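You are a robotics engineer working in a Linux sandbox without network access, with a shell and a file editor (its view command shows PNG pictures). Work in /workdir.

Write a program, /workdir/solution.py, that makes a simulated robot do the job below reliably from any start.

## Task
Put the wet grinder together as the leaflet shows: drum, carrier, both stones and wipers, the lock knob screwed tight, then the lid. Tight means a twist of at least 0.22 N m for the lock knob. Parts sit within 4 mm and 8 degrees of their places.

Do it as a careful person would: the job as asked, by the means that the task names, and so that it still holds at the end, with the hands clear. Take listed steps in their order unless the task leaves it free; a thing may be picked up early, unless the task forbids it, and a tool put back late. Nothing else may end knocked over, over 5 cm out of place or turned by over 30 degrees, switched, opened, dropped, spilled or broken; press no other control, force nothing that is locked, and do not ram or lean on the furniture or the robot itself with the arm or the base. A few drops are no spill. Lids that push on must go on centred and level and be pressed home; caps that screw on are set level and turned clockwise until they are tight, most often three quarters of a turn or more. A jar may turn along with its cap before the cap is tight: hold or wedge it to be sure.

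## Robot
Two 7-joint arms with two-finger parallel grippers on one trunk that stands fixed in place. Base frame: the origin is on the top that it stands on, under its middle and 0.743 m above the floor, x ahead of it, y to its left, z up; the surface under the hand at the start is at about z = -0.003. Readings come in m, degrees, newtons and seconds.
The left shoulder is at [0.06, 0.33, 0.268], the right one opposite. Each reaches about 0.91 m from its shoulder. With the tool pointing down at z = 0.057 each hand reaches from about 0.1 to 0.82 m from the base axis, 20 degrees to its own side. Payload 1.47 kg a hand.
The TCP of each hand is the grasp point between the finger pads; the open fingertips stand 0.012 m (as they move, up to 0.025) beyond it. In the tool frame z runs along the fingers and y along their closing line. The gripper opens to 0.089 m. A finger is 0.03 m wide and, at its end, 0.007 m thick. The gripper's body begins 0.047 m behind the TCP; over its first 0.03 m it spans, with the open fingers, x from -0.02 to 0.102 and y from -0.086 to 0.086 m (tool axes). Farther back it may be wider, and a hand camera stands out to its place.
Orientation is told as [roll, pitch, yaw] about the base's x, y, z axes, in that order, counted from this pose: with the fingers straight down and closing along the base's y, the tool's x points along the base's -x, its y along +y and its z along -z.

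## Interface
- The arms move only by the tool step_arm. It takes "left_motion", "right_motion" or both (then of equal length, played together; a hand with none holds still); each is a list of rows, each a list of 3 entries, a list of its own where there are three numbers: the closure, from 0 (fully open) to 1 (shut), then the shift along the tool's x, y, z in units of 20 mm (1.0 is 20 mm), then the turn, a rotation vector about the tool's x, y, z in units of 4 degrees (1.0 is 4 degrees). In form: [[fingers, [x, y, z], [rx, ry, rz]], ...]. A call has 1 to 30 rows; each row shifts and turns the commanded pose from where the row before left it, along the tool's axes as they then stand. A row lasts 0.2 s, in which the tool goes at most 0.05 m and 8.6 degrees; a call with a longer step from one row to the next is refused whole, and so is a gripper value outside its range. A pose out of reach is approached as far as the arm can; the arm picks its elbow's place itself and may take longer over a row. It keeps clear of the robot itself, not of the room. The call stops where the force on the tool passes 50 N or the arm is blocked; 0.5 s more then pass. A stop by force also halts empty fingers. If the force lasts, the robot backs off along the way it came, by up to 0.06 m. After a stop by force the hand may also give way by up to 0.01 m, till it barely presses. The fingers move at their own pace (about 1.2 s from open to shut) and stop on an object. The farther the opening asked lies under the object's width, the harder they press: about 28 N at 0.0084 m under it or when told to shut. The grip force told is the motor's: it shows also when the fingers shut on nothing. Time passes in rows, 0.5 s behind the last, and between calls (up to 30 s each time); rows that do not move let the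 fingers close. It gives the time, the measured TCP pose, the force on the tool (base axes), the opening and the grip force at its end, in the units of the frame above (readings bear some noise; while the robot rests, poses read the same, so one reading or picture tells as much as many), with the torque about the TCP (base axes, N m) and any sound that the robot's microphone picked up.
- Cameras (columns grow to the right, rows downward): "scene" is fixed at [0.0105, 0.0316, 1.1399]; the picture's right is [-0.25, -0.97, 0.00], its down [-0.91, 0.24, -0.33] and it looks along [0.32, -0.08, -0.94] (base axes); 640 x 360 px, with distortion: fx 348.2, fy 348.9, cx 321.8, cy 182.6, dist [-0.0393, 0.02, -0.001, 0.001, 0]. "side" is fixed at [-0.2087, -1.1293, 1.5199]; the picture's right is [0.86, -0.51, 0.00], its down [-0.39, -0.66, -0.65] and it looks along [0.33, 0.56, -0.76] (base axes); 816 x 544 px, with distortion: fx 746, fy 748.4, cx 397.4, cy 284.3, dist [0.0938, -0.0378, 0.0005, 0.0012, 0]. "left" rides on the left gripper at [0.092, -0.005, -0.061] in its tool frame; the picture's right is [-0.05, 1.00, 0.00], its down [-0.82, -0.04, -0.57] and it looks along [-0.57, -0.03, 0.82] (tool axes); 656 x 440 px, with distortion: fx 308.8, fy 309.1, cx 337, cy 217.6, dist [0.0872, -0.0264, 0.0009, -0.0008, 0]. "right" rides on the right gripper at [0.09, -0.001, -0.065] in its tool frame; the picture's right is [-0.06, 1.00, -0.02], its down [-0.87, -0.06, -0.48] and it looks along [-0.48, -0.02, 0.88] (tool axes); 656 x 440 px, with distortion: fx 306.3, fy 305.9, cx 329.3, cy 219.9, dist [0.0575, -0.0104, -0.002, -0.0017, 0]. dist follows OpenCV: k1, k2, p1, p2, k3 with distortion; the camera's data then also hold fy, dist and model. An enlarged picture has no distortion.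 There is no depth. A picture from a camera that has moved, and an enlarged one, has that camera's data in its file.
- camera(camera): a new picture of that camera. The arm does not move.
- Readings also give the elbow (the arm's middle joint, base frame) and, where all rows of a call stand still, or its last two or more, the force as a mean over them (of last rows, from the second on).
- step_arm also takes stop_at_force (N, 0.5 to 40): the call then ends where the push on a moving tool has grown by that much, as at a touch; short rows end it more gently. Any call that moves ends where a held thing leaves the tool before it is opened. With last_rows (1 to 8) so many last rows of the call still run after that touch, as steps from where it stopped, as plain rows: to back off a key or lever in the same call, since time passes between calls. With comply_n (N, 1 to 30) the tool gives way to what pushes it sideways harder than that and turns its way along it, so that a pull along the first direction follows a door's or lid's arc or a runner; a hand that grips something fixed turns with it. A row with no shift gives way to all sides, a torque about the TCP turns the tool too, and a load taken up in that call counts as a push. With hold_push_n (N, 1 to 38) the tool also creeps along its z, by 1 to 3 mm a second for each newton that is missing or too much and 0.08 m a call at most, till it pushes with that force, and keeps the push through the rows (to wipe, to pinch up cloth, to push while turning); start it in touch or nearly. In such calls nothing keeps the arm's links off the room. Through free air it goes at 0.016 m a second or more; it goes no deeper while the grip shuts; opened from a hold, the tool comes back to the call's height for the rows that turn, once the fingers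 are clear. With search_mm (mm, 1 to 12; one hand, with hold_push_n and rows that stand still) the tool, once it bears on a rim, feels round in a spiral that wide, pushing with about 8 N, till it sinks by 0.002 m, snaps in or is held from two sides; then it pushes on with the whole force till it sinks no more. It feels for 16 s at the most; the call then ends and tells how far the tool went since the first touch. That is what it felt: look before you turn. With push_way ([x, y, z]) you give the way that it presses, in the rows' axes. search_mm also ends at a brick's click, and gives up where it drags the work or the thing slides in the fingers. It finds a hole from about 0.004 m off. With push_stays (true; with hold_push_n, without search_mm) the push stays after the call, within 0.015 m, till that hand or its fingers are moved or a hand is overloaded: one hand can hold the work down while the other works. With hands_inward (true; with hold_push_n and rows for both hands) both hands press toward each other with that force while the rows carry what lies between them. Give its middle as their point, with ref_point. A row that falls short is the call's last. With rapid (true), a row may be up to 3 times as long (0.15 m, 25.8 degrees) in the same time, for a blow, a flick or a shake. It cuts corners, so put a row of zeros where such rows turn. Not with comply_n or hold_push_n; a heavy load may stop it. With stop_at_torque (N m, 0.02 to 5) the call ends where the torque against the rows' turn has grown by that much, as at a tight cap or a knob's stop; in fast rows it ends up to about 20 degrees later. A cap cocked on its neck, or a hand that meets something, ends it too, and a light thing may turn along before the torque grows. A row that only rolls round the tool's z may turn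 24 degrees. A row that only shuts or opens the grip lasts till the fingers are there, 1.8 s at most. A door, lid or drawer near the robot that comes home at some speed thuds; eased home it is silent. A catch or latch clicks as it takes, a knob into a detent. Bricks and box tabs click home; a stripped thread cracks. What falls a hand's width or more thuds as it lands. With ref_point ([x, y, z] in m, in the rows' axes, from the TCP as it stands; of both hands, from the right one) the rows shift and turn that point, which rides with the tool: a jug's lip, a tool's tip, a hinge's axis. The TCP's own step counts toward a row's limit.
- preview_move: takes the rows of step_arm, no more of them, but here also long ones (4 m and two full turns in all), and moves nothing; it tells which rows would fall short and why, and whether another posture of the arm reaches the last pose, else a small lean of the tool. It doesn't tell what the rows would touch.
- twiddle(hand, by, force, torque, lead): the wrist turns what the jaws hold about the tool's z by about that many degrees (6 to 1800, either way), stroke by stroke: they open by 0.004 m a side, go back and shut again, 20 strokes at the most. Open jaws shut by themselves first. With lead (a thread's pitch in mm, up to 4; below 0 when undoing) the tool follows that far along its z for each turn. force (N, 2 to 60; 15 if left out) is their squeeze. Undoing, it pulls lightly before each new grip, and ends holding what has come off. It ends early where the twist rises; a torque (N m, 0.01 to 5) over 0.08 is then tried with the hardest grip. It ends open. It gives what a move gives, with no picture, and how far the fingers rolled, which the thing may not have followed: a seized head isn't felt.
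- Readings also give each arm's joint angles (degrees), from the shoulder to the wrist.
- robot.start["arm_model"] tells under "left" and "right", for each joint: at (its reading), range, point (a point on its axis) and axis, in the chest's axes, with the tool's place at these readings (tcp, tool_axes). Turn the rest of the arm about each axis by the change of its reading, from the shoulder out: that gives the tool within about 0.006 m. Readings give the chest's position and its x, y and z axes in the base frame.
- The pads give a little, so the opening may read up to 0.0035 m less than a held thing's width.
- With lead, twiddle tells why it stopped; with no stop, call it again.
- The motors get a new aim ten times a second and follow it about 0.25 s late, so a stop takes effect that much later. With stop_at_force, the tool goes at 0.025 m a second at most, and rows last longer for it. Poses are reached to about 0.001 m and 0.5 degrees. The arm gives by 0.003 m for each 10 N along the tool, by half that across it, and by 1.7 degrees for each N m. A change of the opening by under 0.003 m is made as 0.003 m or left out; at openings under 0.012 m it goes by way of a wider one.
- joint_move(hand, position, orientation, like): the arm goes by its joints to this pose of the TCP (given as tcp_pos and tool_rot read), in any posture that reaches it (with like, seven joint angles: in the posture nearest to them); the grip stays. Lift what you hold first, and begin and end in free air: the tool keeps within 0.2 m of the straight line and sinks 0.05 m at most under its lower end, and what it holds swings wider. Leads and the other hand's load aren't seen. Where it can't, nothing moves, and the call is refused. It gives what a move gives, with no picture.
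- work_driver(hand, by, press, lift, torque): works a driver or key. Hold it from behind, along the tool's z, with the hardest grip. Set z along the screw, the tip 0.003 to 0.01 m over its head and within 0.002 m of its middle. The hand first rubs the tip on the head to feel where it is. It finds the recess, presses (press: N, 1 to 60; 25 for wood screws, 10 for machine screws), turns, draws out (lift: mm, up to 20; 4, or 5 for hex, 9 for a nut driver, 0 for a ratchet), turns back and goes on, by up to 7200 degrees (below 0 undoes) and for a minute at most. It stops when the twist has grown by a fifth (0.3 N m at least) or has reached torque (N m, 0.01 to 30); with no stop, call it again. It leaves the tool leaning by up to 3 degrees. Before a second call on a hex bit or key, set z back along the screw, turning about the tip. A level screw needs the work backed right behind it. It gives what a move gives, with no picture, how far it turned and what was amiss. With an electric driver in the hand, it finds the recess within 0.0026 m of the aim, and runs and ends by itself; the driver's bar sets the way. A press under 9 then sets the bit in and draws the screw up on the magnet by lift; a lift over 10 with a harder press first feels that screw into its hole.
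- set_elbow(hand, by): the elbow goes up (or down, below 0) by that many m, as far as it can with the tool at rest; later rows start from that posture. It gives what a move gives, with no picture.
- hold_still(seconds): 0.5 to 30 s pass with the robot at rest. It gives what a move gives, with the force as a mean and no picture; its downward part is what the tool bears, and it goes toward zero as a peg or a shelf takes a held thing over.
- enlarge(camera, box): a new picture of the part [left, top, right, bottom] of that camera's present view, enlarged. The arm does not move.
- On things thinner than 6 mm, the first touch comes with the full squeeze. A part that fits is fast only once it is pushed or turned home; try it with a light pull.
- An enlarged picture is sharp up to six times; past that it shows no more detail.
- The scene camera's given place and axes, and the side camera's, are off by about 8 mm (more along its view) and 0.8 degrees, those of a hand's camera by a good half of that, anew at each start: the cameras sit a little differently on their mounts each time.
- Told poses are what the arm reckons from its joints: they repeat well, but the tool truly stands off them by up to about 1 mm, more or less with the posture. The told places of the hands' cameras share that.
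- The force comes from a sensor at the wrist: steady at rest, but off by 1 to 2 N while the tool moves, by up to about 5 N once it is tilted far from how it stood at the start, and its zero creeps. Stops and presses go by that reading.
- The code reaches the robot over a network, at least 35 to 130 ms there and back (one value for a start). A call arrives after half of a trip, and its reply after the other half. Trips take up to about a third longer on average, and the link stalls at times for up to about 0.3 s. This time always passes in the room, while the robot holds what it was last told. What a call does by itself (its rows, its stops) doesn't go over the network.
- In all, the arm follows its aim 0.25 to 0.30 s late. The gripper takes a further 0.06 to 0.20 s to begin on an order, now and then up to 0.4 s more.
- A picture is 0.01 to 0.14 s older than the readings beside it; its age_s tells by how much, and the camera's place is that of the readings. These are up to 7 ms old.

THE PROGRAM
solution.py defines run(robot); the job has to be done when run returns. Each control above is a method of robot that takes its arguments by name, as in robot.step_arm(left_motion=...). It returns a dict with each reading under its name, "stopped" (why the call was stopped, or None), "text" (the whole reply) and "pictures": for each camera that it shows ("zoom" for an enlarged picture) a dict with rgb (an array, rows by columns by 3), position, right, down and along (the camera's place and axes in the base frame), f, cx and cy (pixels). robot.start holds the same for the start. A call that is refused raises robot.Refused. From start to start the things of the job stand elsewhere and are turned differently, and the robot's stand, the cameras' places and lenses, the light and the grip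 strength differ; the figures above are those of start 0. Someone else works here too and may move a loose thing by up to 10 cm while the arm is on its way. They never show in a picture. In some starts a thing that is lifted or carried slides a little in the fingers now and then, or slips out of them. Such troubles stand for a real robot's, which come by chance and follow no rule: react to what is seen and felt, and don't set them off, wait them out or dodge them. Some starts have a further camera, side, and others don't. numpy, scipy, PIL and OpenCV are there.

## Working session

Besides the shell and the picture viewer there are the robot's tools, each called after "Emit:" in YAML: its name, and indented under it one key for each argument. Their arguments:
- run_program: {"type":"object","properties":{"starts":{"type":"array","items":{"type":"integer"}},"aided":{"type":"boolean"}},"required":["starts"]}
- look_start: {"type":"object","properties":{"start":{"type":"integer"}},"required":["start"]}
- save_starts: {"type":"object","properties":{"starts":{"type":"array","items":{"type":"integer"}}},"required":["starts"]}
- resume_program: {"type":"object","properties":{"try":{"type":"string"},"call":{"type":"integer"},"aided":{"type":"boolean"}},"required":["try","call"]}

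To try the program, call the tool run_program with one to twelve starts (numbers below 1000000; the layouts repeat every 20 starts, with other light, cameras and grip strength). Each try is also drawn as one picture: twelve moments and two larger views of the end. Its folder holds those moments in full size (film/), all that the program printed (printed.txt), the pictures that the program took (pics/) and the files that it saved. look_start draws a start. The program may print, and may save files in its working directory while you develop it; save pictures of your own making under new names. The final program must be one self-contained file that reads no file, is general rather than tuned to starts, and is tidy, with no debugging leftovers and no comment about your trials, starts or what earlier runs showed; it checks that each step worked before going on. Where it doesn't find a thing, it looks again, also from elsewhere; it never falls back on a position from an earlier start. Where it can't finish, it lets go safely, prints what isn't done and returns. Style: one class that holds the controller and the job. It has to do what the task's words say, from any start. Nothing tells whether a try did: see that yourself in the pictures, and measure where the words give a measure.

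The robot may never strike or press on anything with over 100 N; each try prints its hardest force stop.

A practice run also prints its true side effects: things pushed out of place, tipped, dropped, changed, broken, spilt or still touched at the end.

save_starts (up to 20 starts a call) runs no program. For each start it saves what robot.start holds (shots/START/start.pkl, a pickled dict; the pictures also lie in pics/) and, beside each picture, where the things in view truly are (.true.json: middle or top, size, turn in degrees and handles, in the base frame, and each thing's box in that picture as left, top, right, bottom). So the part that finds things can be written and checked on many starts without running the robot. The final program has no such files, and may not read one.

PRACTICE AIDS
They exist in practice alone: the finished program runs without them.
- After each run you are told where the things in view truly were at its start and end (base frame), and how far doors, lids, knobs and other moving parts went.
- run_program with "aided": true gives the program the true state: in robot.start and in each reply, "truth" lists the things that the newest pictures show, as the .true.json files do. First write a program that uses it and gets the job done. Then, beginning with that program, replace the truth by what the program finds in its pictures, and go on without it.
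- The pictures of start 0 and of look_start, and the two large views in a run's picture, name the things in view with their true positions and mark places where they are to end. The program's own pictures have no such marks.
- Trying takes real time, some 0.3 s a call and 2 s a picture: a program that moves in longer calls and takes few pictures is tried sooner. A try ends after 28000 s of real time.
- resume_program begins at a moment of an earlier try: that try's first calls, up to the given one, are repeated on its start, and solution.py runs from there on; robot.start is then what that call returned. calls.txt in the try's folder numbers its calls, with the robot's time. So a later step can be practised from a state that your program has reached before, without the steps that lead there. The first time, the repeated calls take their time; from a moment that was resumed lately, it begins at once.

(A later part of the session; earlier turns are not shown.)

```bash
cd /workdir && wc -l dev/*.py && cat dev/build.sh
```

```text
   602 dev/body.py
   390 dev/body2.py
   387 dev/body2_v2.py
   487 dev/body_v1.py
   570 dev/body_v2.py
    16 dev/c1.py
    91 dev/collect_tail.py
   316 dev/core.py
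   254 dev/core_ij.py
   254 dev/core_v1.py
     2 dev/det.py
    69 dev/dv.py
    69 dev/dv_ij.py
     7 dev/ed.py
    23 dev/g_car.py
    35 dev/g_fing.py
    14 dev/g_grip.py
    50 dev/g_left.py
    28 dev/g_left2.py
    13 dev/hook_cmd.py
    20 dev/hook_exp.py
    14 dev/hook_tmp.py
    31 dev/j1.py
    42 dev/j2.py
    24 dev/j3.py
    14 dev/j4.py
    15 dev/lay.py
    39 dev/lib0.py
    17 dev/mont.py
    39 dev/off.py
    26 dev/probe.py
    21 dev/resume.py
    78 dev/shape.py
   100 dev/shapes.py
    90 dev/shapes_v1.py
    11 dev/showdata.py
    12 dev/t1.py
     9 dev/t10.py
    23 dev/t11.py
     6 dev/t2.py
     4 dev/t3.py
     8 dev/t4.py
    14 dev/t5.py
    17 dev/t6.py
    10 dev/t7.py
    17 dev/t8.py
    13 dev/t9.py
    21 dev/tab.py
    51 dev/tail.py
    58 dev/tail0.py
   113 dev/vis.py
  4634 total
#!/bin/sh
# dev build; extra files (hooks) may be given
cd /workdir/dev && cat core.py shapes.py body.py body2.py tail.py "$@" > ../solution.py && python -c "import ast;ast.parse(open('../solution.py').read())" && echo built
```

```bash
cd /workdir/dev && cat core.py shapes.py
```

```text
"""Assembles a table-top wet grinder: drum, carrier, stones, wipers, lock knob and lid.

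Every part is found in the hand cameras by fitting the edges of its shape to the picture.
Shapes are given in mm at nominal size; the size of the actual set is measured on the base.
"""
from functools import cache
from itertools import combinations_with_replacement, islice, product
from types import SimpleNamespace as Bag

import cv2
import numpy as np
from scipy.spatial import ConvexHull
from scipy.spatial.transform import Rotation

# ---------------------------------------------------------------- poses

DOWN = np.diag([-1.0, 1.0, -1.0])
UP = np.array([0.0, 0.0, 1.0])


def rot(degrees):
    return Rotation.from_rotvec(degrees, degrees=True).as_matrix()


def rotvec(R):
    return Rotation.from_matrix(R[:3, :3]).as_rotvec(degrees=True)


def pose(R=np.eye(3), p=(0, 0, 0)):
    T = np.eye(4)
    T[:3, :3], T[:3, 3] = R, p
    return T


def shift(x=0.0, y=0.0, z=0.0):
    return pose(p=(x, y, z))


def turn(x=0.0, y=0.0, z=0.0):
    return pose(rot([x, y, z]))


def nudge(step):
    """The pose for a shift in mm and a turn in degrees."""
    return pose(rot(step[3:6]), np.asarray(step[:3]) / 1000)


def sized(scale):
    return np.diag([scale, scale, scale, 1.0])


def inv(T):
    return np.linalg.inv(T)


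def apply(T, points):
    return np.asarray(points) @ T[:3, :3].T + T[:3, 3]


def norm(v):
    return np.linalg.norm(v, axis=-1)


def heading(v):
    return np.degrees(np.arctan2(v[1], v[0]))


def angle(a, b):
    return np.degrees(np.arctan2(norm(np.cross(a, b)), a @ b))


def wrap(degrees, period=360.0):
    return (degrees + period / 2) % period - period / 2


def align(a, b):
    """The smallest rotation that takes direction a to direction b."""
    axis = np.cross(a, b)
    return rot(axis / max(norm(axis), 1e-12) * angle(a, b))


def between(A, B, share):
    D = inv(A) @ B
    return A @ pose(rot(rotvec(D) * share), D[:3, 3] * share)


def facing(yaw, lean=(0, 0, 0)):
    """The tool pointing down, turned by yaw and then leaned by a rotation vector."""
    return rot(lean) @ rot([0, 0, yaw]) @ DOWN


def lattice(*axes):
    return np.stack(np.meshgrid(*axes, indexing="ij"), -1).reshape(-1, len(axes))


# ---------------------------------------------------------------- shapes

def box(x0, x1, y0, y1, z0, z1):
    return np.array([[x, y, z] for x in (x0, x1) for y in (y0, y1) for z in (z0, z1)], float)


def lathe(profile, sides=48):
    a = np.arange(sides) * 2 * np.pi / sides
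    return np.vstack([np.c_[r * np.cos(a), r * np.sin(a), np.full(sides, z)] for r, z in profile])


def slab(half_x, half_y, radii, levels, steps=4):
    """A rectangle with round corners at each (inset, z) of levels."""
    a = (np.arange(4)[:, None] + np.linspace(0, 1, steps + 1)).ravel() * np.pi / 2
    radius = np.repeat(np.broadcast_to(radii, 4), steps + 1)[:, None]
    middles = np.repeat([[1, 1], [-1, 1], [-1, -1], [1, -1]], steps + 1, 0) * ([half_x, half_y] - radius)
    return np.vstack([np.c_[middles + (radius - inset) * np.c_[np.cos(a), np.sin(a)], np.full(len(a), z)]
                      for inset, z in levels])


def extrude(outline_yz, x0, x1):
    return np.array([[x, y, z] for x in (x0, x1) for y, z in outline_yz], float)


def paired(solids):
    """The solids and their copies half a turn about z."""
    return [*solids, *(solid * [-1, -1, 1] for solid in solids)]


def make_model(solids, loops=(), bulk=(), step=2.0):
    """Edge samples and faces of convex solids.

    Loops are closed lines on faces that look up. Bulk takes room and hides things, but is not fitted.
    """
    parts = [*solids, *bulk]
    corners = np.vstack([*parts, *loops])
    planes, edges, first = [], [], 0
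    for k, solid in enumerate(parts):
        hull = ConvexHull(solid)
        faces = hull.equations
        planes.append(np.unique(np.round(faces, 5), axis=0))
        for f, (triangle, neighbours) in enumerate(zip(hull.simplices + first, hull.neighbors)):
            for c, g in enumerate(neighbours):
                if g > f and faces[f, :3] @ faces[g, :3] < 0.9999:
                    edges.append((triangle[c - 1], triangle[c - 2], k, *faces[f, :3], *faces[g, :3]))
        first += len(solid)
    for loop in loops:
        edges += [(first + c, first + (c + 1) % len(loop), -1, *UP, *UP) for c in range(len(loop))]
        first += len(loop)
    edges = np.array(edges)
    i, j, owner = edges[:, :3].astype(int).T
    length = norm(corners[j] - corners[i])
    count = np.maximum(1, np.round(length / np.where(owner < len(solids), step, 4))).astype(int)
    e = np.repeat(np.arange(len(edges)), count)
    t = np.concatenate([(np.arange(n) + 0.5) / n for n in count])[:, None]
    points = corners[i[e]] * (1 - t) + corners[j[e]] * t
    shown = owner[e] < len(solids)
    for k, faces in enumerate(planes):
        shown &= ((points @ faces[:, :3].T + faces[:, 3]).max(1) > 0.05) | (owner[e] == k) | (owner[e] < 0)
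    e = e[shown]
    return Bag(points=points[shown] / 1000, along=(corners[j[e]] - corners[i[e]]) / length[e, None],
               n1=edges[e, 3:6], n2=edges[e, 6:9], drawn=owner[e] < 0,
               weight=np.minimum(1, length[e] / count[e] / step), cloud=points / 1000, corners=corners / 1000,
               solids=[s / 1000 for s in parts], planes=[faces * [1, 1, 1, 0.001] for faces in planes],
               bounds=np.array([[s.min(0), s.max(0)] for s in parts]) / 1000)


def clearance(model, points, limit=0.02):
    """About how near the points come to the model, up to a limit; below zero inside."""
    points = points[((points > model.bounds.min((0, 1)) - limit) & (points < model.bounds.max((0, 1)) + limit)).all(1)]
    for faces, (low, high) in zip(model.planes, model.bounds if len(points) else ()):
        near = points[((points > low - limit) & (points < high + limit)).all(1)]
        if len(near):
            limit = min(limit, (near @ faces[:, :3].T + faces[:, 3]).max(1).min())
        if limit < 0:
            break
    return limit


def hidden(model, eye, points):
    """Which sight lines from the eye to the points pass through the model."""
    ray = points - eye
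    end = 1 - 0.0004 / norm(ray)
    hit = np.zeros(len(points), bool)
    for faces in model.planes:
        rate = ray @ faces[:, :3].T
        t = -(faces[:, :3] @ eye + faces[:, 3] + 0.00005) / np.where(np.abs(rate) < 1e-12, 1e-12, rate)
        enter, leave = np.where(rate < 0, t, 0).max(1), np.where(rate >= 0, t, 1e9).min(1)
        hit |= (0 < enter) & (enter < leave) & (enter < end)
    return hit


# ---------------------------------------------------------------- pictures

def camera_pose(picture):
    U, _, Vt = np.linalg.svd(np.c_[picture["right"], picture["down"], picture["along"]])
    return pose(U @ Vt, picture["position"])


def make_view(picture):
    return Bag(rgb=picture["rgb"], told=camera_pose(picture), f=picture["f"],
               centre=np.array([picture["cx"], picture["cy"]]) - 0.5, screens=[],
               image=cv2.GaussianBlur(np.sqrt(picture["rgb"].astype(np.float32) / 255), (0, 0), 0.8))


def project(view, points):
    """Pixels of points that are given in the camera's frame."""
    return points[..., :2] / np.maximum(points[..., 2:], 1e-3) * view.f + view.centre


def inside(view, pixels, margin=3):
    return ((pixels > margin) & (pixels < np.array(view.rgb.shape[1::-1]) - 1 - margin)).all(-1)


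def sample(image, pixels):
    pixels = pixels.astype(np.float32)
    return cv2.remap(image, pixels[..., 0], pixels[..., 1], cv2.INTER_LINEAR, borderMode=cv2.BORDER_REPLICATE)


def shrunk(view, factor):
    """A view at a lower resolution."""
    rgb = cv2.resize(view.rgb, None, fx=factor, fy=factor, interpolation=cv2.INTER_AREA)
    return Bag(**{**vars(view), "rgb": rgb, "f": view.f * factor, "centre": (view.centre + 0.5) * factor - 0.5})


def blur(image, sigma):
    return cv2.GaussianBlur(image, (0, 0), sigma)


def tint_map(rgb, weights):
    """A weighted sum of red less green, green less blue, brightness and speckle."""
    red, green, blue = np.log(rgb.astype(np.float32) + 4).transpose(2, 0, 1)
    speckle = np.sqrt(np.abs(cv2.cornerMinEigenVal(green, 3)))
    return np.dstack([red - green, green - blue, green, speckle]) @ np.float32(weights)


def silhouette(view, solids, M, size):
    """The pixels that convex solids (M: solids to camera) cover in a picture of a size."""
    mask = np.zeros(size, np.uint8)
    for solid in solids:
        points = apply(M, solid)
        if points[:, 2].min() > 0.01:
            cv2.fillConvexPoly(mask, cv2.convexHull(np.int32(project(view, points) * 8)), 255, cv2.LINE_AA, 3)
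    return mask.astype(np.float32) / 255


def outline(view, model, M):
    """The edge samples of a model (M: model to camera) that a view shows, their pixels and pixel normals."""
    eye = inv(M)[:3, 3]
    front1, front2 = (((eye - model.points) * n).sum(1) > 0 for n in (model.n1, model.n2))
    k = np.flatnonzero((front1 != front2) | (front1 & model.drawn))
    k = k[inside(view, project(view, apply(M, model.points[k])))]
    k = k[~hidden(model, eye, model.points[k])]
    for screen, to_screen in view.screens:
        k = k[~hidden(screen, to_screen[:3, 3], apply(to_screen @ M, model.points[k]))]
    pixels = project(view, apply(M, model.points[k]))
    tangent = project(view, apply(M, model.points[k] + model.along[k] * 1e-4)) - pixels
    return k, pixels, tangent[:, ::-1] * [1, -1] / np.maximum(norm(tangent), 1e-9)[:, None]


def edge_offsets(image, pixels, normals, reach, margin):
    """How far along each normal the likeliest edge lies, and how strong it is.

    An edge counts only as far as it stands out from the calmer of its margins, so speckle does not.
    """
    count = int(np.ceil(reach))
    steps = np.arange(-count, count + 1)
    line = pixels[:, None] + np.arange(-count - margin - 3, count + margin + 4)[:, None] * normals[:, None]
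    profile = sum(sample(image, line + a * normals[:, None, ::-1] * [1, -1]) for a in range(-2, 3)) / 5
    slope = norm(profile[:, 2:] - profile[:, :-2]) / 2
    k = np.arange(len(steps)) + margin + 2
    before, here, after = slope[:, k - 1], slope[:, k], slope[:, k + 1]
    total = np.pad(slope.cumsum(1), ((0, 0), (1, 0)))
    unrest = np.minimum(total[:, k - 2] - total[:, k - 2 - margin], total[:, k + 3 + margin] - total[:, k + 3]) / margin
    strength = np.maximum(0, here - 2.5 * np.maximum(0, unrest - 0.003))
    strength *= (here >= before) & (here > after) & (here > 0.004)
    best = np.arange(len(pixels)), (np.sqrt(strength) * np.exp(-1.1 * (steps / reach) ** 2)).argmax(1)
    bend = np.minimum(before[best] - 2 * here[best] + after[best], -1e-9)
    return steps[best[1]] + np.clip(0.5 * (before[best] - after[best]) / bend, -1, 1), strength[best]


def narrowing(widest, narrowest):
    """Reaches for the rounds of a fit."""
    return [*np.geomspace(widest, narrowest, 2 + int(3.2 * np.log(widest / narrowest))), narrowest]


def fit(sights, place, spread, reaches):
    """Fits models to the edges in views.

    sights lists (view, model); place(x) gives each one's model-to-camera matrix; spread is how far each
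    entry of x is expected to stray from zero; reaches tells, round by round, how many mm away edges are
    sought. Returns x and, for each sight, how much outline it shows and how much of that lies on an edge.
    """
    x, prior = np.zeros(len(spread)), np.diag(1 / np.asarray(spread, float) ** 2)
    for reach in reaches:
        shown, agreed = np.zeros((2, len(sights)))
        Ms = np.array(place(x))
        dMs = np.array([np.array(place(x + 1e-3 * e)) - Ms for e in np.eye(len(x))]) * 1e3
        rows = [np.zeros((0, len(x) + 2))]
        for n, ((view, model), M) in enumerate(zip(sights, Ms)):
            k, pixels, normals = outline(view, model, M)
            if len(k) < 5:
                continue
            points = np.c_[model.points[k], np.ones(len(k))]
            seen = points @ M[:3].T
            per_mm = view.f / seen[:, 2].mean() / 1000
            window = max(1.5, reach * per_mm)
            offset, strength = edge_offsets(view.image, pixels, normals, window, 3 + int(4 * per_mm))
            lever = np.c_[normals, -(normals * seen[:, :2]).sum(1) / seen[:, 2]] * view.f / seen[:, 2:]
            jacobian = np.einsum("ka,jab,kb->kj", lever, dMs[:, n, :3], points, optimize=True)
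            weight = 0.2 * np.minimum(1, strength / 0.02) * model.weight[k]
            rows.append(np.c_[jacobian * 3 / window, offset * 3 / window, weight])
            shown[n] = model.weight[k].sum()
            agreed[n] = model.weight[k] @ ((strength > 0.006) & (np.abs(offset) < 0.7 * window))
        rows = np.vstack(rows)
        A, b, step = rows[:, :-2], rows[:, -2], np.zeros(len(x))
        for harshness in (0.3, 0.3, 1, 1, 1):
            weighted = A.T * rows[:, -1] / (1 + harshness * (b - A @ step) ** 2)
            step = np.linalg.solve(weighted @ A + prior, weighted @ b - prior @ x)
        x = x + step
    return x, shown, agreed


# ---------------------------------------------------------------- the parts and the robot

OPEN = 88.8  # the gripper's full opening


def base_model():
    flats = np.vstack([box(-x, x, -y, y, 153.5, 165.5) for x, y in ((3.95, 3.65), (5.35, 1.46))])
    panel = slab(68.16, 36.69, [32.7, 17.7, 17.7, 32.7], [(0, 106.6), (0, 108.65), (1.8, 110.45)]) + [0, 153.6, 0]
    return make_model(
        [lathe([(62.8, 64.3), (62.8, 71.3)], 32), lathe([(5.57, 71.3), (5.57, 153.5)], 16), flats,
         lathe([(3.68, 165.5), (3.68, 176.65), (2.33, 178)], 16), panel],
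        bulk=[slab(99, 156, 50, [(0, 0), (0, 63)], 2) + [0, 57, 0],
              slab(80, 49, 25, [(0, 63), (0, 98), (8, 105)], 2) + [0, 153.6, 0]], step=1.5)


def drum_model():
    wall = lathe([(87, 0), (87, 106), (88, 0), (89, 106)], 24).reshape(4, 24, 3)
    return make_model(
        [lathe([(11.05, 10.6), (11.05, 78.2)], 24)],
        [lathe([(89.23, 106.3)], 64), lathe([(86.28, 106.3)], 64), lathe([(85.47, 10.6)], 64),
         lathe([(6.44, 78.2)], 24)],
        [lathe([(86, 0), (86, 10.5)], 24), *(wall[:, [k - 1, k]].reshape(-1, 3) for k in range(24))])


def carrier_model():
    half = [box(-19.92, 19.92, 25.97, 29.43, 0, 79.53), box(-72.8, 72.8, 25.97, 29.43, 0, 7.5),
            box(-6.4, 6.4, 29.43, 42.1, 53, 66.4), box(-7.36, 7.36, 42.1, 74.42, 52.4, 67.06)]
    for x0, x1 in ((15.74, 20.28), (68.52, 73)):
        prong = extrude([(4.54, 0), (26.5, 0), (26.5, 13.7), (14.7, 35.5), (10.35, 35.5), (4.54, 26.4)], x0, x1)
        half += [prong, prong * [1, -1, 1], box(x0, x1, -4.54, 4.54, 0, 13.15)]
    hole = box(-6.04, 6.04, -4.19, 4.19, 79.53, 79.53)[[0, 2, 6, 4]]
    slot = box(-4.64, 4.64, 43.53, 73.19, 67.06, 67.06)[[0, 2, 6, 4]]
    return make_model([box(-11.97, 11.97, -25.97, 25.97, 67.5, 79.53), *paired(half)], [hole, *paired([slot])])


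def stone_model():
    roller = lathe([(22.26, -20.88), (23.08, -20.06), (23.08, 20.06), (22.26, 20.88)], 32)
    axle = lathe([(3.61, -30.35), (3.61, 30.35)], 16)
    return make_model([roller[:, [2, 0, 1]], axle[:, [2, 0, 1]]], step=1.5)


def wiper_model():
    head = slab(6.44, 16.64, 1.62, [(1.62, -17.2), (0, -15.6), (0, -1.62), (1.62, 0)], 2)
    return make_model([head, box(-1.81, 1.81, -12, 12, -83, -16)], step=1.5)


def knob_model():
    lobes = np.radians(np.arange(6) * 60)[:, None]
    rim = (11.74 * np.exp(1j * lobes) + 5.8 * np.exp(1j * (lobes + np.radians([-30, -15, 0, 15, 30])))).ravel()
    body = [np.c_[rim.real, rim.imag, np.full(len(rim), z)] for z in (6.86, 20.05)]
    return make_model([np.vstack([*body, lathe([(14.55, 21.93)], 24)])], bulk=[lathe([(9, 0), (9, 6.8)], 8)], step=1.0)


def lid_model():
    return make_model([lathe([(90.64, 8.5), (90.64, 9)], 64), lathe([(11.04, 26.2), (8.34, 30.1)], 24),
                       lathe([(8.34, 30.1), (11.35, 43.3), (10.73, 44.7)], 24)],
                      bulk=[lathe([(82, 0), (82, 8.4)], 24)], step=1.5)


def holder_model():
    return make_model([box(-124.8, 124.8, -38.7, 38.7, 0, 10)],
                      bulk=[box(x - 8, x + 8, -20, 20, 10, 37) for x in (-55, -103.6)], step=4.0)


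def fingertip(gap):
    """How far the fingertips stand beyond the TCP at an opening, both in mm."""
    return np.sqrt(55 ** 2 - (gap / 2 - 9) ** 2) - 29.7


@cache
def hand_model(gap):
    """The gripper with its camera in the tool's frame, at an opening in mm."""
    y, tip = gap / 2, fingertip(gap)

    def plate(half, y0, y1, end, corner):
        return slab(half, 20, corner, [(0, y + y0), (0, y + y1)], 3)[:, [0, 2, 1]] + [0, 0, tip + end - 20]

    def link(outline_yz):
        swing = rot([-np.degrees(np.arcsin((y - 9) / 55)), 0, 0])
        return extrude(outline_yz, -1, 1) @ swing.T

    side = [plate(14.64, 0, 1.95, -1.28, 2.7), plate(15.9, 1.95, 6.9, 0, 3.8), plate(7.7, 6.9, 14, -10.3, 2)]
    links = [box(-16, 16, y - 0.1, y + 7, tip - 42, tip - 34),
             extrude(np.add([(7, -30), (14, -30), (33, -58), (27, -68), (4, -50)], [y, tip]), -8, 8),
             link([(-6, -5), (20, 5), (29, 44), (22, 55), (-6, 60)]) * [7, 1, 1] + [0, 35, -90.9],
             link([(-6, -5), (6, -5), (6, 61), (-6, 61)]) * [16, 1, 1] + [0, 20, -75.9]]
    body = [np.vstack([box(-24, 24, -30, 30, -60, -47), box(-30, 30, -50, 50, -100, -80), lathe([(40, -150)], 8)]),
            box(-57, -30, -18, 18, -121, -83), box(76, 113, -24, 24, -102, -60), box(30, 100, -16, 16, -150, -100),
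            lathe([(48, -150), (85, -210), (85, -300)], 8)]
    return make_model(paired(side), bulk=[*paired(links), *body], step=1.0)


def stand_model():
    """The camera pole and the feet of the arms, in the base frame."""
    foot = [lathe([(66, 0), (66, 20), (58, 200)], 12), box(-75, 75, -75, 75, 0, 6)]
    return make_model([], bulk=[lathe([(55, 0), (55, 90)], 12), box(-120, 66, -30, 30, 80, 120),
                                box(-150, 24, -24, 24, 120, 600),
                                *(solid + [60, y, 0] for solid in foot for y in (-330, 330))])
```

```bash
cd /workdir/dev && sed -n 1,330p body.py
```

```text
# ---------------------------------------------------------------- what is known of the parts

SIDES = {"left": 1, "right": -1}
ORDER = ("drum", "carrier", "stone", "stone", "wiper", "wiper", "knob", "lid")
STAND = stand_model()
MODELS = {"base": base_model(), "drum": drum_model(), "carrier": carrier_model(), "stone": stone_model(),
          "wiper": wiper_model(), "knob": knob_model(), "lid": lid_model(), "holder": holder_model()}

# The turn about z, in degrees, after which a part looks the same; 0 where it is round.
PERIODS = {"base": 360, "drum": 0, "carrier": 180, "stone": 180, "wiper": 180, "knob": 60, "lid": 0}

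# How a part stands out: its tint, the solids that show it, their middle and radius, and what looks alike.
LOOKS = {
    "base": Bag(tint=(1, -1, -0.7, 0), patch=MODELS["base"].solids[:5:4], middle=(0, 153.6, 109), radius=45, alike=()),
    "drum": Bag(tint=(-1, -1, -1, 0), patch=[lathe([(89, 106)]) / 1000], middle=(0, 0, 106), radius=80,
                alike=("stand", "base", "lid", "carrier")),
    "lid": Bag(tint=(1, -1, 0, 0), patch=MODELS["lid"].solids[1:3], middle=(0, 0, 37), radius=12,
               alike=("base", "knob")),
    "carrier": Bag(tint=(-1, -1, -1, 0), patch=MODELS["carrier"].solids, middle=(0, 0, 45), radius=50,
                   alike=("stand", "base", "drum", "lid", "stone", "holder")),
    "knob": Bag(tint=(1, -1, 0, 0), patch=MODELS["knob"].solids, middle=(0, 0, 13), radius=16,
                alike=("base", "lid")),
    "stone": Bag(tint=(-1, -1, 0, 6), patch=MODELS["stone"].solids, middle=(0, 0, 0), radius=24,
                 alike=("stand", "base", "drum", "carrier")),
    "wiper": Bag(tint=(1, 0.3, 0.5, 0), patch=MODELS["wiper"].solids, middle=(0, 0, -25), radius=16,
                 alike=("base", "lid", "knob")),
}

# Where a part ends: what carries it, its places on that, how far above them it first meets something, how high
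# the hand may plan to let it slide home, below which height it has surely gone in, and how far off it may sit.
PLACES = {
    "drum": Bag(host="base", seats=[(0, 0, 71.3)], entry=107, slack=0, taken=3.5, play=4),
    "carrier": Bag(host="base", seats=[(0, 0, 85.9)], entry=92, slack=0, taken=3.5, play=4),
    "stone": Bag(host="carrier", seats=[(44.4, 0, 19.3), (-44.4, 0, 19.3)], entry=96, slack=18, taken=20, play=4),
    "wiper": Bag(host="carrier", seats=[(0, 58.3, 84.3), (0, -58.3, 84.3)], entry=90, slack=42, taken=60, play=7),
    "knob": Bag(host="base", seats=[(0, 0, 165.5)], entry=30, slack=0, taken=11.3, play=3.5),
    "lid": Bag(host="drum", seats=[(0, 0, 100.7)], entry=9, slack=0, taken=3, play=4),
}

# How far a fitted part that carries others may have shifted (mm) and turned (degrees) about its bearing.
WOBBLE = {"base": [1.5, 1.5, 0.1, 0.01, 0.01, 0.01], "drum": [1, 1, 0.3, 0.1, 0.1, 0.1],
          "carrier": [0.6, 0.6, 0.3, 2, 1, 2.5]}

# Where a part is held: the point, the tool's yaws, the width, how far the fingertips pass the point, and a cost.
GRIPS = {
    "drum": [((0, 0, 70), range(0, 360, 30), 22.1, 14, 0)],
    "carrier": [((0, 0, 73.5), (90, 270), 24, 7.5, 0), ((0, 58, 60), (90, 270), 14.7, 10, 8),
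                ((0, -58, 60), (90, 270), 14.7, 10, 8), ((0, 0, 22), (0, 180), 58.9, 10, 8)],
    "stone": [((0, 0, 0), (0, 180), 46.2, 4.5, 0)],
    "wiper": [((0, 0, -8), (0, 180), 33.3, 7, 3), ((0, 0, -8), (90, 270), 12.9, 7, 0)],
    "knob": [((0, 0, 14.5), range(0, 360, 60), 30, 7, 0), ((0, 0, 14.5), range(30, 360, 60), 35, 7, 8)],
    "lid": [((0, 0, 41), range(0, 360, 30), 22.7, 9, 0)],
}
AWKWARD = 8  # a grip that costs this much serves only to set a part down anew
STEEPEST = 56  # how far the tool may lean, in degrees
PITCH, TORQUE = 1.25, 0.33  # the lock knob's thread in mm, and the twist that it is given in N m
PATIENCE = 8  # tries for one part

# Spots on the table (x, y to the hand's side, yaw) that each hand looks at, round by round.
VANTAGES = ([(0.36, 0.36, 90), (0.36, 0.12, 130)], [(0.2, 0.52, 20), (0.5, 0.3, -90), (0.24, 0.06, -20)],
            [(0.3, 0.4, -130), (0.42, 0.04, 60)])


def orientations(kind, tumbled):
    """The ways a part may be turned: standing, or lying anyhow."""
    spins = [rot([0, 0, spin]) for spin in range(0, PERIODS[kind] or 1, 15 if tumbled else 5)]
    if not tumbled:
        return spins
    z, around = np.linspace(-0.995, 0.995, 200), np.arange(200) * np.pi * (3 - np.sqrt(5))
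    ups = np.c_[np.sqrt(1 - z ** 2) * np.cos(around), np.sqrt(1 - z ** 2) * np.sin(around), z]
    return [align(UP, up) @ spin for up in ups for spin in spins]


def astray(kind, A, B):
    """The angle between two poses of a part, its symmetry allowed for."""
    D = inv(A) @ B
    if kind == "stone":
        return np.degrees(np.arccos(min(1, abs(D[0, 0]))))
    twist = wrap(heading(D[:3, 0]), PERIODS[kind]) if PERIODS[kind] else 0
    return max(angle(D[:3, 2], UP), abs(twist))


def tilt(kind, T):
    """How far a part is from standing, in degrees."""
    return abs(90 - angle(T[:3, 0], UP)) if kind == "stone" else angle(T[:3, 2], UP)


# ---------------------------------------------------------------- the job

class Grinder:
    """Drives both arms and puts the grinder together.

    Each known thing has a kind and a pose; while a hand holds it, the pose is in that tool's frame.
    A step that fails raises RuntimeError; the job then goes on from what is still known.
    """

    def __init__(self, robot):
        self.robot = robot
        self.now = dict(robot.start)
        self.shoulder, self.mount, self.lens = {}, {}, {}
        for hand in SIDES:
            point = robot.start["arm_model"][hand]["point"][1]
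            self.shoulder[hand] = np.add(robot.start["chest position"], point)
            self.lens[hand] = make_view(robot.start["pictures"][hand])
            self.mount[hand] = inv(self.tool(hand)) @ self.lens[hand].told
        self.error = {hand: np.eye(4) for hand in SIDES}
        self.closure = {hand: 0.0 for hand in SIDES}
        self.asked = {hand: self.tool(hand) for hand in SIDES}
        self.scale, self.table = 1.08, -0.005
        self.things, self.traces, self.unseen, self.spots = [], [], [], []
        self.random = np.random.default_rng(0)
        self.tries = 0

    # ------------------------------------------------------------ readings

    def call(self, control, **arguments):
        reply = getattr(self.robot, control)(**arguments)
        self.now.update(reply)
        return reply

    def tool(self, hand):
        turned = Rotation.from_euler("xyz", self.now[hand + "_tool_rot"], degrees=True).as_matrix()
        return pose(turned @ DOWN, self.now[hand + "_tcp_pos"])

    def aim(self, hand):
        """The pose from which the next rows count; the tool follows it in steps of 1 mm and half a degree."""
        D = inv(self.tool(hand)) @ self.asked[hand]
        return self.tool(hand) @ nudge([*np.clip(D[:3, 3] * 1000, -0.55, 0.55), *np.clip(rotvec(D), -0.28, 0.28)])

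    def gap(self, hand):
        return self.now[hand + "_finger_gap"] * 1000

    def camera(self, hand):
        return self.tool(hand) @ self.mount[hand] @ self.error[hand]

    def mm(self, *lengths):
        """Metres on the actual set for nominal mm."""
        return np.squeeze(lengths) * self.scale / 1000

    def where(self, thing):
        return self.tool(thing.hand) @ thing.pose if thing.hand else thing.pose

    def corners(self, thing, T=None):
        return apply((self.where(thing) if T is None else T) @ sized(self.scale), MODELS[thing.kind].corners)

    def load(self, hand):
        return next((thing for thing in self.things if thing.hand == hand), None)

    def known(self, kind):
        return [thing for thing in self.things if thing.kind == kind]

    def fitted(self, kind):
        return [thing for thing in self.known(kind) if thing.seat is not None]

    def forget(self, thing):
        """Drops a thing from what is known, leaving a trace of where it last stood."""
        self.things = [other for other in self.things if other is not thing]
        self.traces.append((thing.kind, apply(thing.home, self.mm(*LOOKS[thing.kind].middle))))

    def lost(self, thing, why):
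        """Forgets where a thing is; gives the error to raise."""
        self.forget(thing)
        return RuntimeError(f"the {thing.kind} {why}")

    # ------------------------------------------------------------ motion

    def polar(self, hand, T):
        """A tool pose as radius, azimuth, height, yaw and leans, all as seen from the arm's foot."""
        out = T[:3, 3] - self.shoulder[hand]
        lean = align(UP, -T[:3, 2])
        yaw = heading((lean.T @ T[:3, :3] @ DOWN)[:, 0])
        leans = rot([0, 0, -heading(out)]) @ rotvec(lean)
        return np.array([norm(out[:2]), heading(out), T[2, 3], (yaw - heading(out)) % 360, *leans[:2]])

    def from_polar(self, hand, c):
        around = rot([0, 0, c[1]])
        place = self.shoulder[hand] * [1, 1, 0] + around @ [c[0], 0, c[2]]
        return pose(facing(c[1] + c[3], around @ [*c[4:], 0]), place)

    def polar_now(self, hand):
        """The present pose, its yaw counted the way the wrist is wound."""
        c = self.polar(hand, self.tool(hand))
        wound = 180 + SIDES[hand] * self.now[hand + "_joint angles"][6]
        c[3] = wound + wrap(c[3] - wound)
        return c

    def rows(self, hand, path):
        steps = [inv(A) @ B for A, B in zip([self.aim(hand), *path], path)]
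        return [[self.closure[hand], list(D[:3, 3] / 0.02), list(rotvec(D) / 4)] for D in steps]

    def play(self, hand, path, **options):
        """Runs the tool along a path of poses; tells why it was stopped, if it was."""
        rows = self.rows(hand, path)
        for first in range(0, len(rows), 30):
            stopped = self.call("step_arm", **{hand + "_motion": rows[first:first + 30]}, **options)["stopped"]
            if stopped:
                self.asked[hand] = self.tool(hand)
                return stopped
        self.asked[hand] = path[-1]
        return None

    def stay(self, hand, rows, **options):
        return self.play(hand, [self.aim(hand)] * rows, **options)

    def move(self, hand, T, pace=0.02, **options):
        """A straight move at pace m a row."""
        start = self.aim(hand)
        D = inv(start) @ T
        count = int(max(norm(D[:3, 3]) / pace, norm(rotvec(D)) / 6)) + 1
        return self.play(hand, [between(start, T, k / count) for k in range(1, count + 1)] + [T] * 2, **options)

    def settle(self, hand, T):
        """Moves through free air till the tool reads as asked."""
        for tolerance in (0.0003, 0.0003, 0.0015):
            if self.move(hand, T):
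                break
            if norm((self.aim(hand) - T)[:3, 3]) < tolerance:
                return
        raise RuntimeError(f"the {hand} hand does not get there")

    def grip(self, hand, gap):
        """Sets the opening in mm; 0 holds."""
        self.closure[hand] = float(np.clip(1 - gap / OPEN, 0, 1))
        self.stay(hand, 1)

    def cruise(self, T, thing=None, held=None):
        """The TCP height from which the hand and its load pass over everything."""
        points = hand_model(46).corners
        if thing:
            points = np.vstack([points, self.corners(thing, thing.pose if held is None else held)])
        tops = [self.corners(other)[:, 2].max() for other in self.things if not other.hand]
        return max([self.table + self.mm(178), *tops]) + 0.025 - (points @ T[2, :3]).min()

    def route(self, hand, a, T, thing=None, held=None):
        """The corners of the way from a to pose T, in polar form: up, round the arm's foot and down."""
        b = self.polar(hand, T)
        height = max(self.cruise(self.from_polar(hand, c), thing, held) for c in np.linspace(a, b, 5))
        return [a, np.r_[a[:2], max(a[2], height), a[3:]], np.r_[b[:2], max(b[2], height), b[3:]], b]

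    def travel(self, hand, T):
        """Goes to a pose over the top of everything, with the other arm out of the way."""
        self.make_room(hand)
        self.sweep(hand, T)

    def sweep(self, hand, T):
        corners, path = self.route(hand, self.polar_now(hand), T, self.load(hand)), []
        for a, b in zip(corners, corners[1:]):
            marks = [self.from_polar(hand, c) for c in np.linspace(a, b, 11)]
            steps = [inv(A) @ B for A, B in zip(marks, marks[1:])]
            count = np.ceil(14 * max(max(norm(D[:3, 3]) / 0.04, norm(rotvec(D)) / 7.5) for D in steps) - 1e-3)
            eased = 0.5 - 0.5 * np.cos(np.linspace(0, np.pi, int(count) + 1)[1:])
            path += [self.from_polar(hand, a + (b - a) * share) for share in eased]
        stopped = self.play(hand, path + [T] * 3)
        if stopped or norm(self.tool(hand)[:3, 3] - T[:3, 3]) > 0.015:
            raise RuntimeError(f"the {hand} hand did not arrive: {stopped or 'out of reach'}")

    def park(self, hand):
        T = self.from_polar(hand, [0.26, 50 * SIDES[hand], 0.4, 180 - 60 * SIDES[hand], 0, 0])
        if norm(self.tool(hand)[:3, 3] - T[:3, 3]) > 0.02:
            self.sweep(hand, T)

    def make_room(self, hand):
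        self.park("left" if hand == "right" else "right")

    # ------------------------------------------------------------ reach and room

    def strain(self, hand, T):
        """How awkward a pose is for an arm; infinite where it is surely out of reach."""
        out = T[:3, 3] - 0.247 * T[:3, 2] - self.shoulder[hand]
        across = out * [1, 1, 0] - T[:3, 2] * (out[:2] @ T[:2, 2])
        wrist = norm(out - 0.076 * across / norm(across))
        _, azimuth, _, yaw, sideways, _ = self.polar(hand, T)
        if not 0.115 < wrist < 0.65 or abs(yaw - 180) > 168 or abs(azimuth) > 125:
            return np.inf
        return (max(0, 0.17 - wrist) * 40 + max(0, wrist - 0.45) * 5 + max(0, wrist - 0.6) * 60
                + ((yaw - 180) / 170) ** 4 + abs(sideways) / 60)

    def reaches(self, hand, stops, thing=None, held=None):
        """Whether the arm can go from stop to stop, high enough for a load."""
        self.make_room(hand)
        here, path = self.polar_now(hand), []
        for T in stops:
            _, a, b, here = self.route(hand, here, T, thing, held)
            path += [self.from_polar(hand, c) for c in np.linspace(a, b, 5)] + [T]
        try:
            reply = self.robot.preview_move(**{hand + "_motion": self.rows(hand, path)})
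        except self.robot.Refused:
            return False
        return "every row is in reach" in reply["text"]

    def apart(self, model, M, but=None, limit=0.01):
        """How near a model comes to the table and what stands on it, up to a limit; below zero inside."""
        least = min(limit, apply(M, model.corners)[:, 2].min() - self.table)
        others = [(MODELS[thing.kind], thing.pose @ sized(self.scale))
                  for thing in self.things if not thing.hand and thing is not but]
        for other, N in [(STAND, shift(z=self.table)), *others]:
            least = clearance(model, apply(inv(M) @ N, other.cloud), least)
            least = clearance(other, apply(inv(N) @ M, model.cloud), least)
            if least < 0:
                break
        return least

    def room(self, T, gap, but=None):
        """How near the hand comes to anything; its wrist may not lean out over the leaflet behind the base."""
        tip, wrist = apply(inv(self.known("base")[0].pose) @ T, [[0, 0, 0], [0, 0, -0.29]])[:, 1]
        return 0.0 if wrist > max(tip, 0.1) + 0.13 else self.apart(hand_model(round(gap)), T, but)

    # ------------------------------------------------------------ seeing

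    def viewpoint(self, hand, target, yaw, slant, distance):
        """The tool pose that shows a target from a distance, slant degrees off the vertical."""
        mount = self.mount[hand]
        ray = mount[:3, :3] @ rot([5, 0, 0]) @ UP
        pitch = rot([0, np.degrees(np.arctan2(-ray[0], ray[2])) - slant, 0])
        at = np.array(target, float)
        for _ in range(8):
            R = rot([0, 0, heading(at - self.shoulder[hand]) + yaw]) @ pitch @ DOWN
            T = pose(R, target - R @ (mount[:3, 3] + ray * distance))
            at = (at + T[:3, 3]) / 2
        return T

    def visit(self, hand, T):
        """Goes to a pose if it is in reach."""
        if self.strain(hand, T) == np.inf or not self.reaches(hand, [T]):
            return False
        self.travel(hand, T)
        if self.closure[hand]:
            self.grip(hand, OPEN)
```

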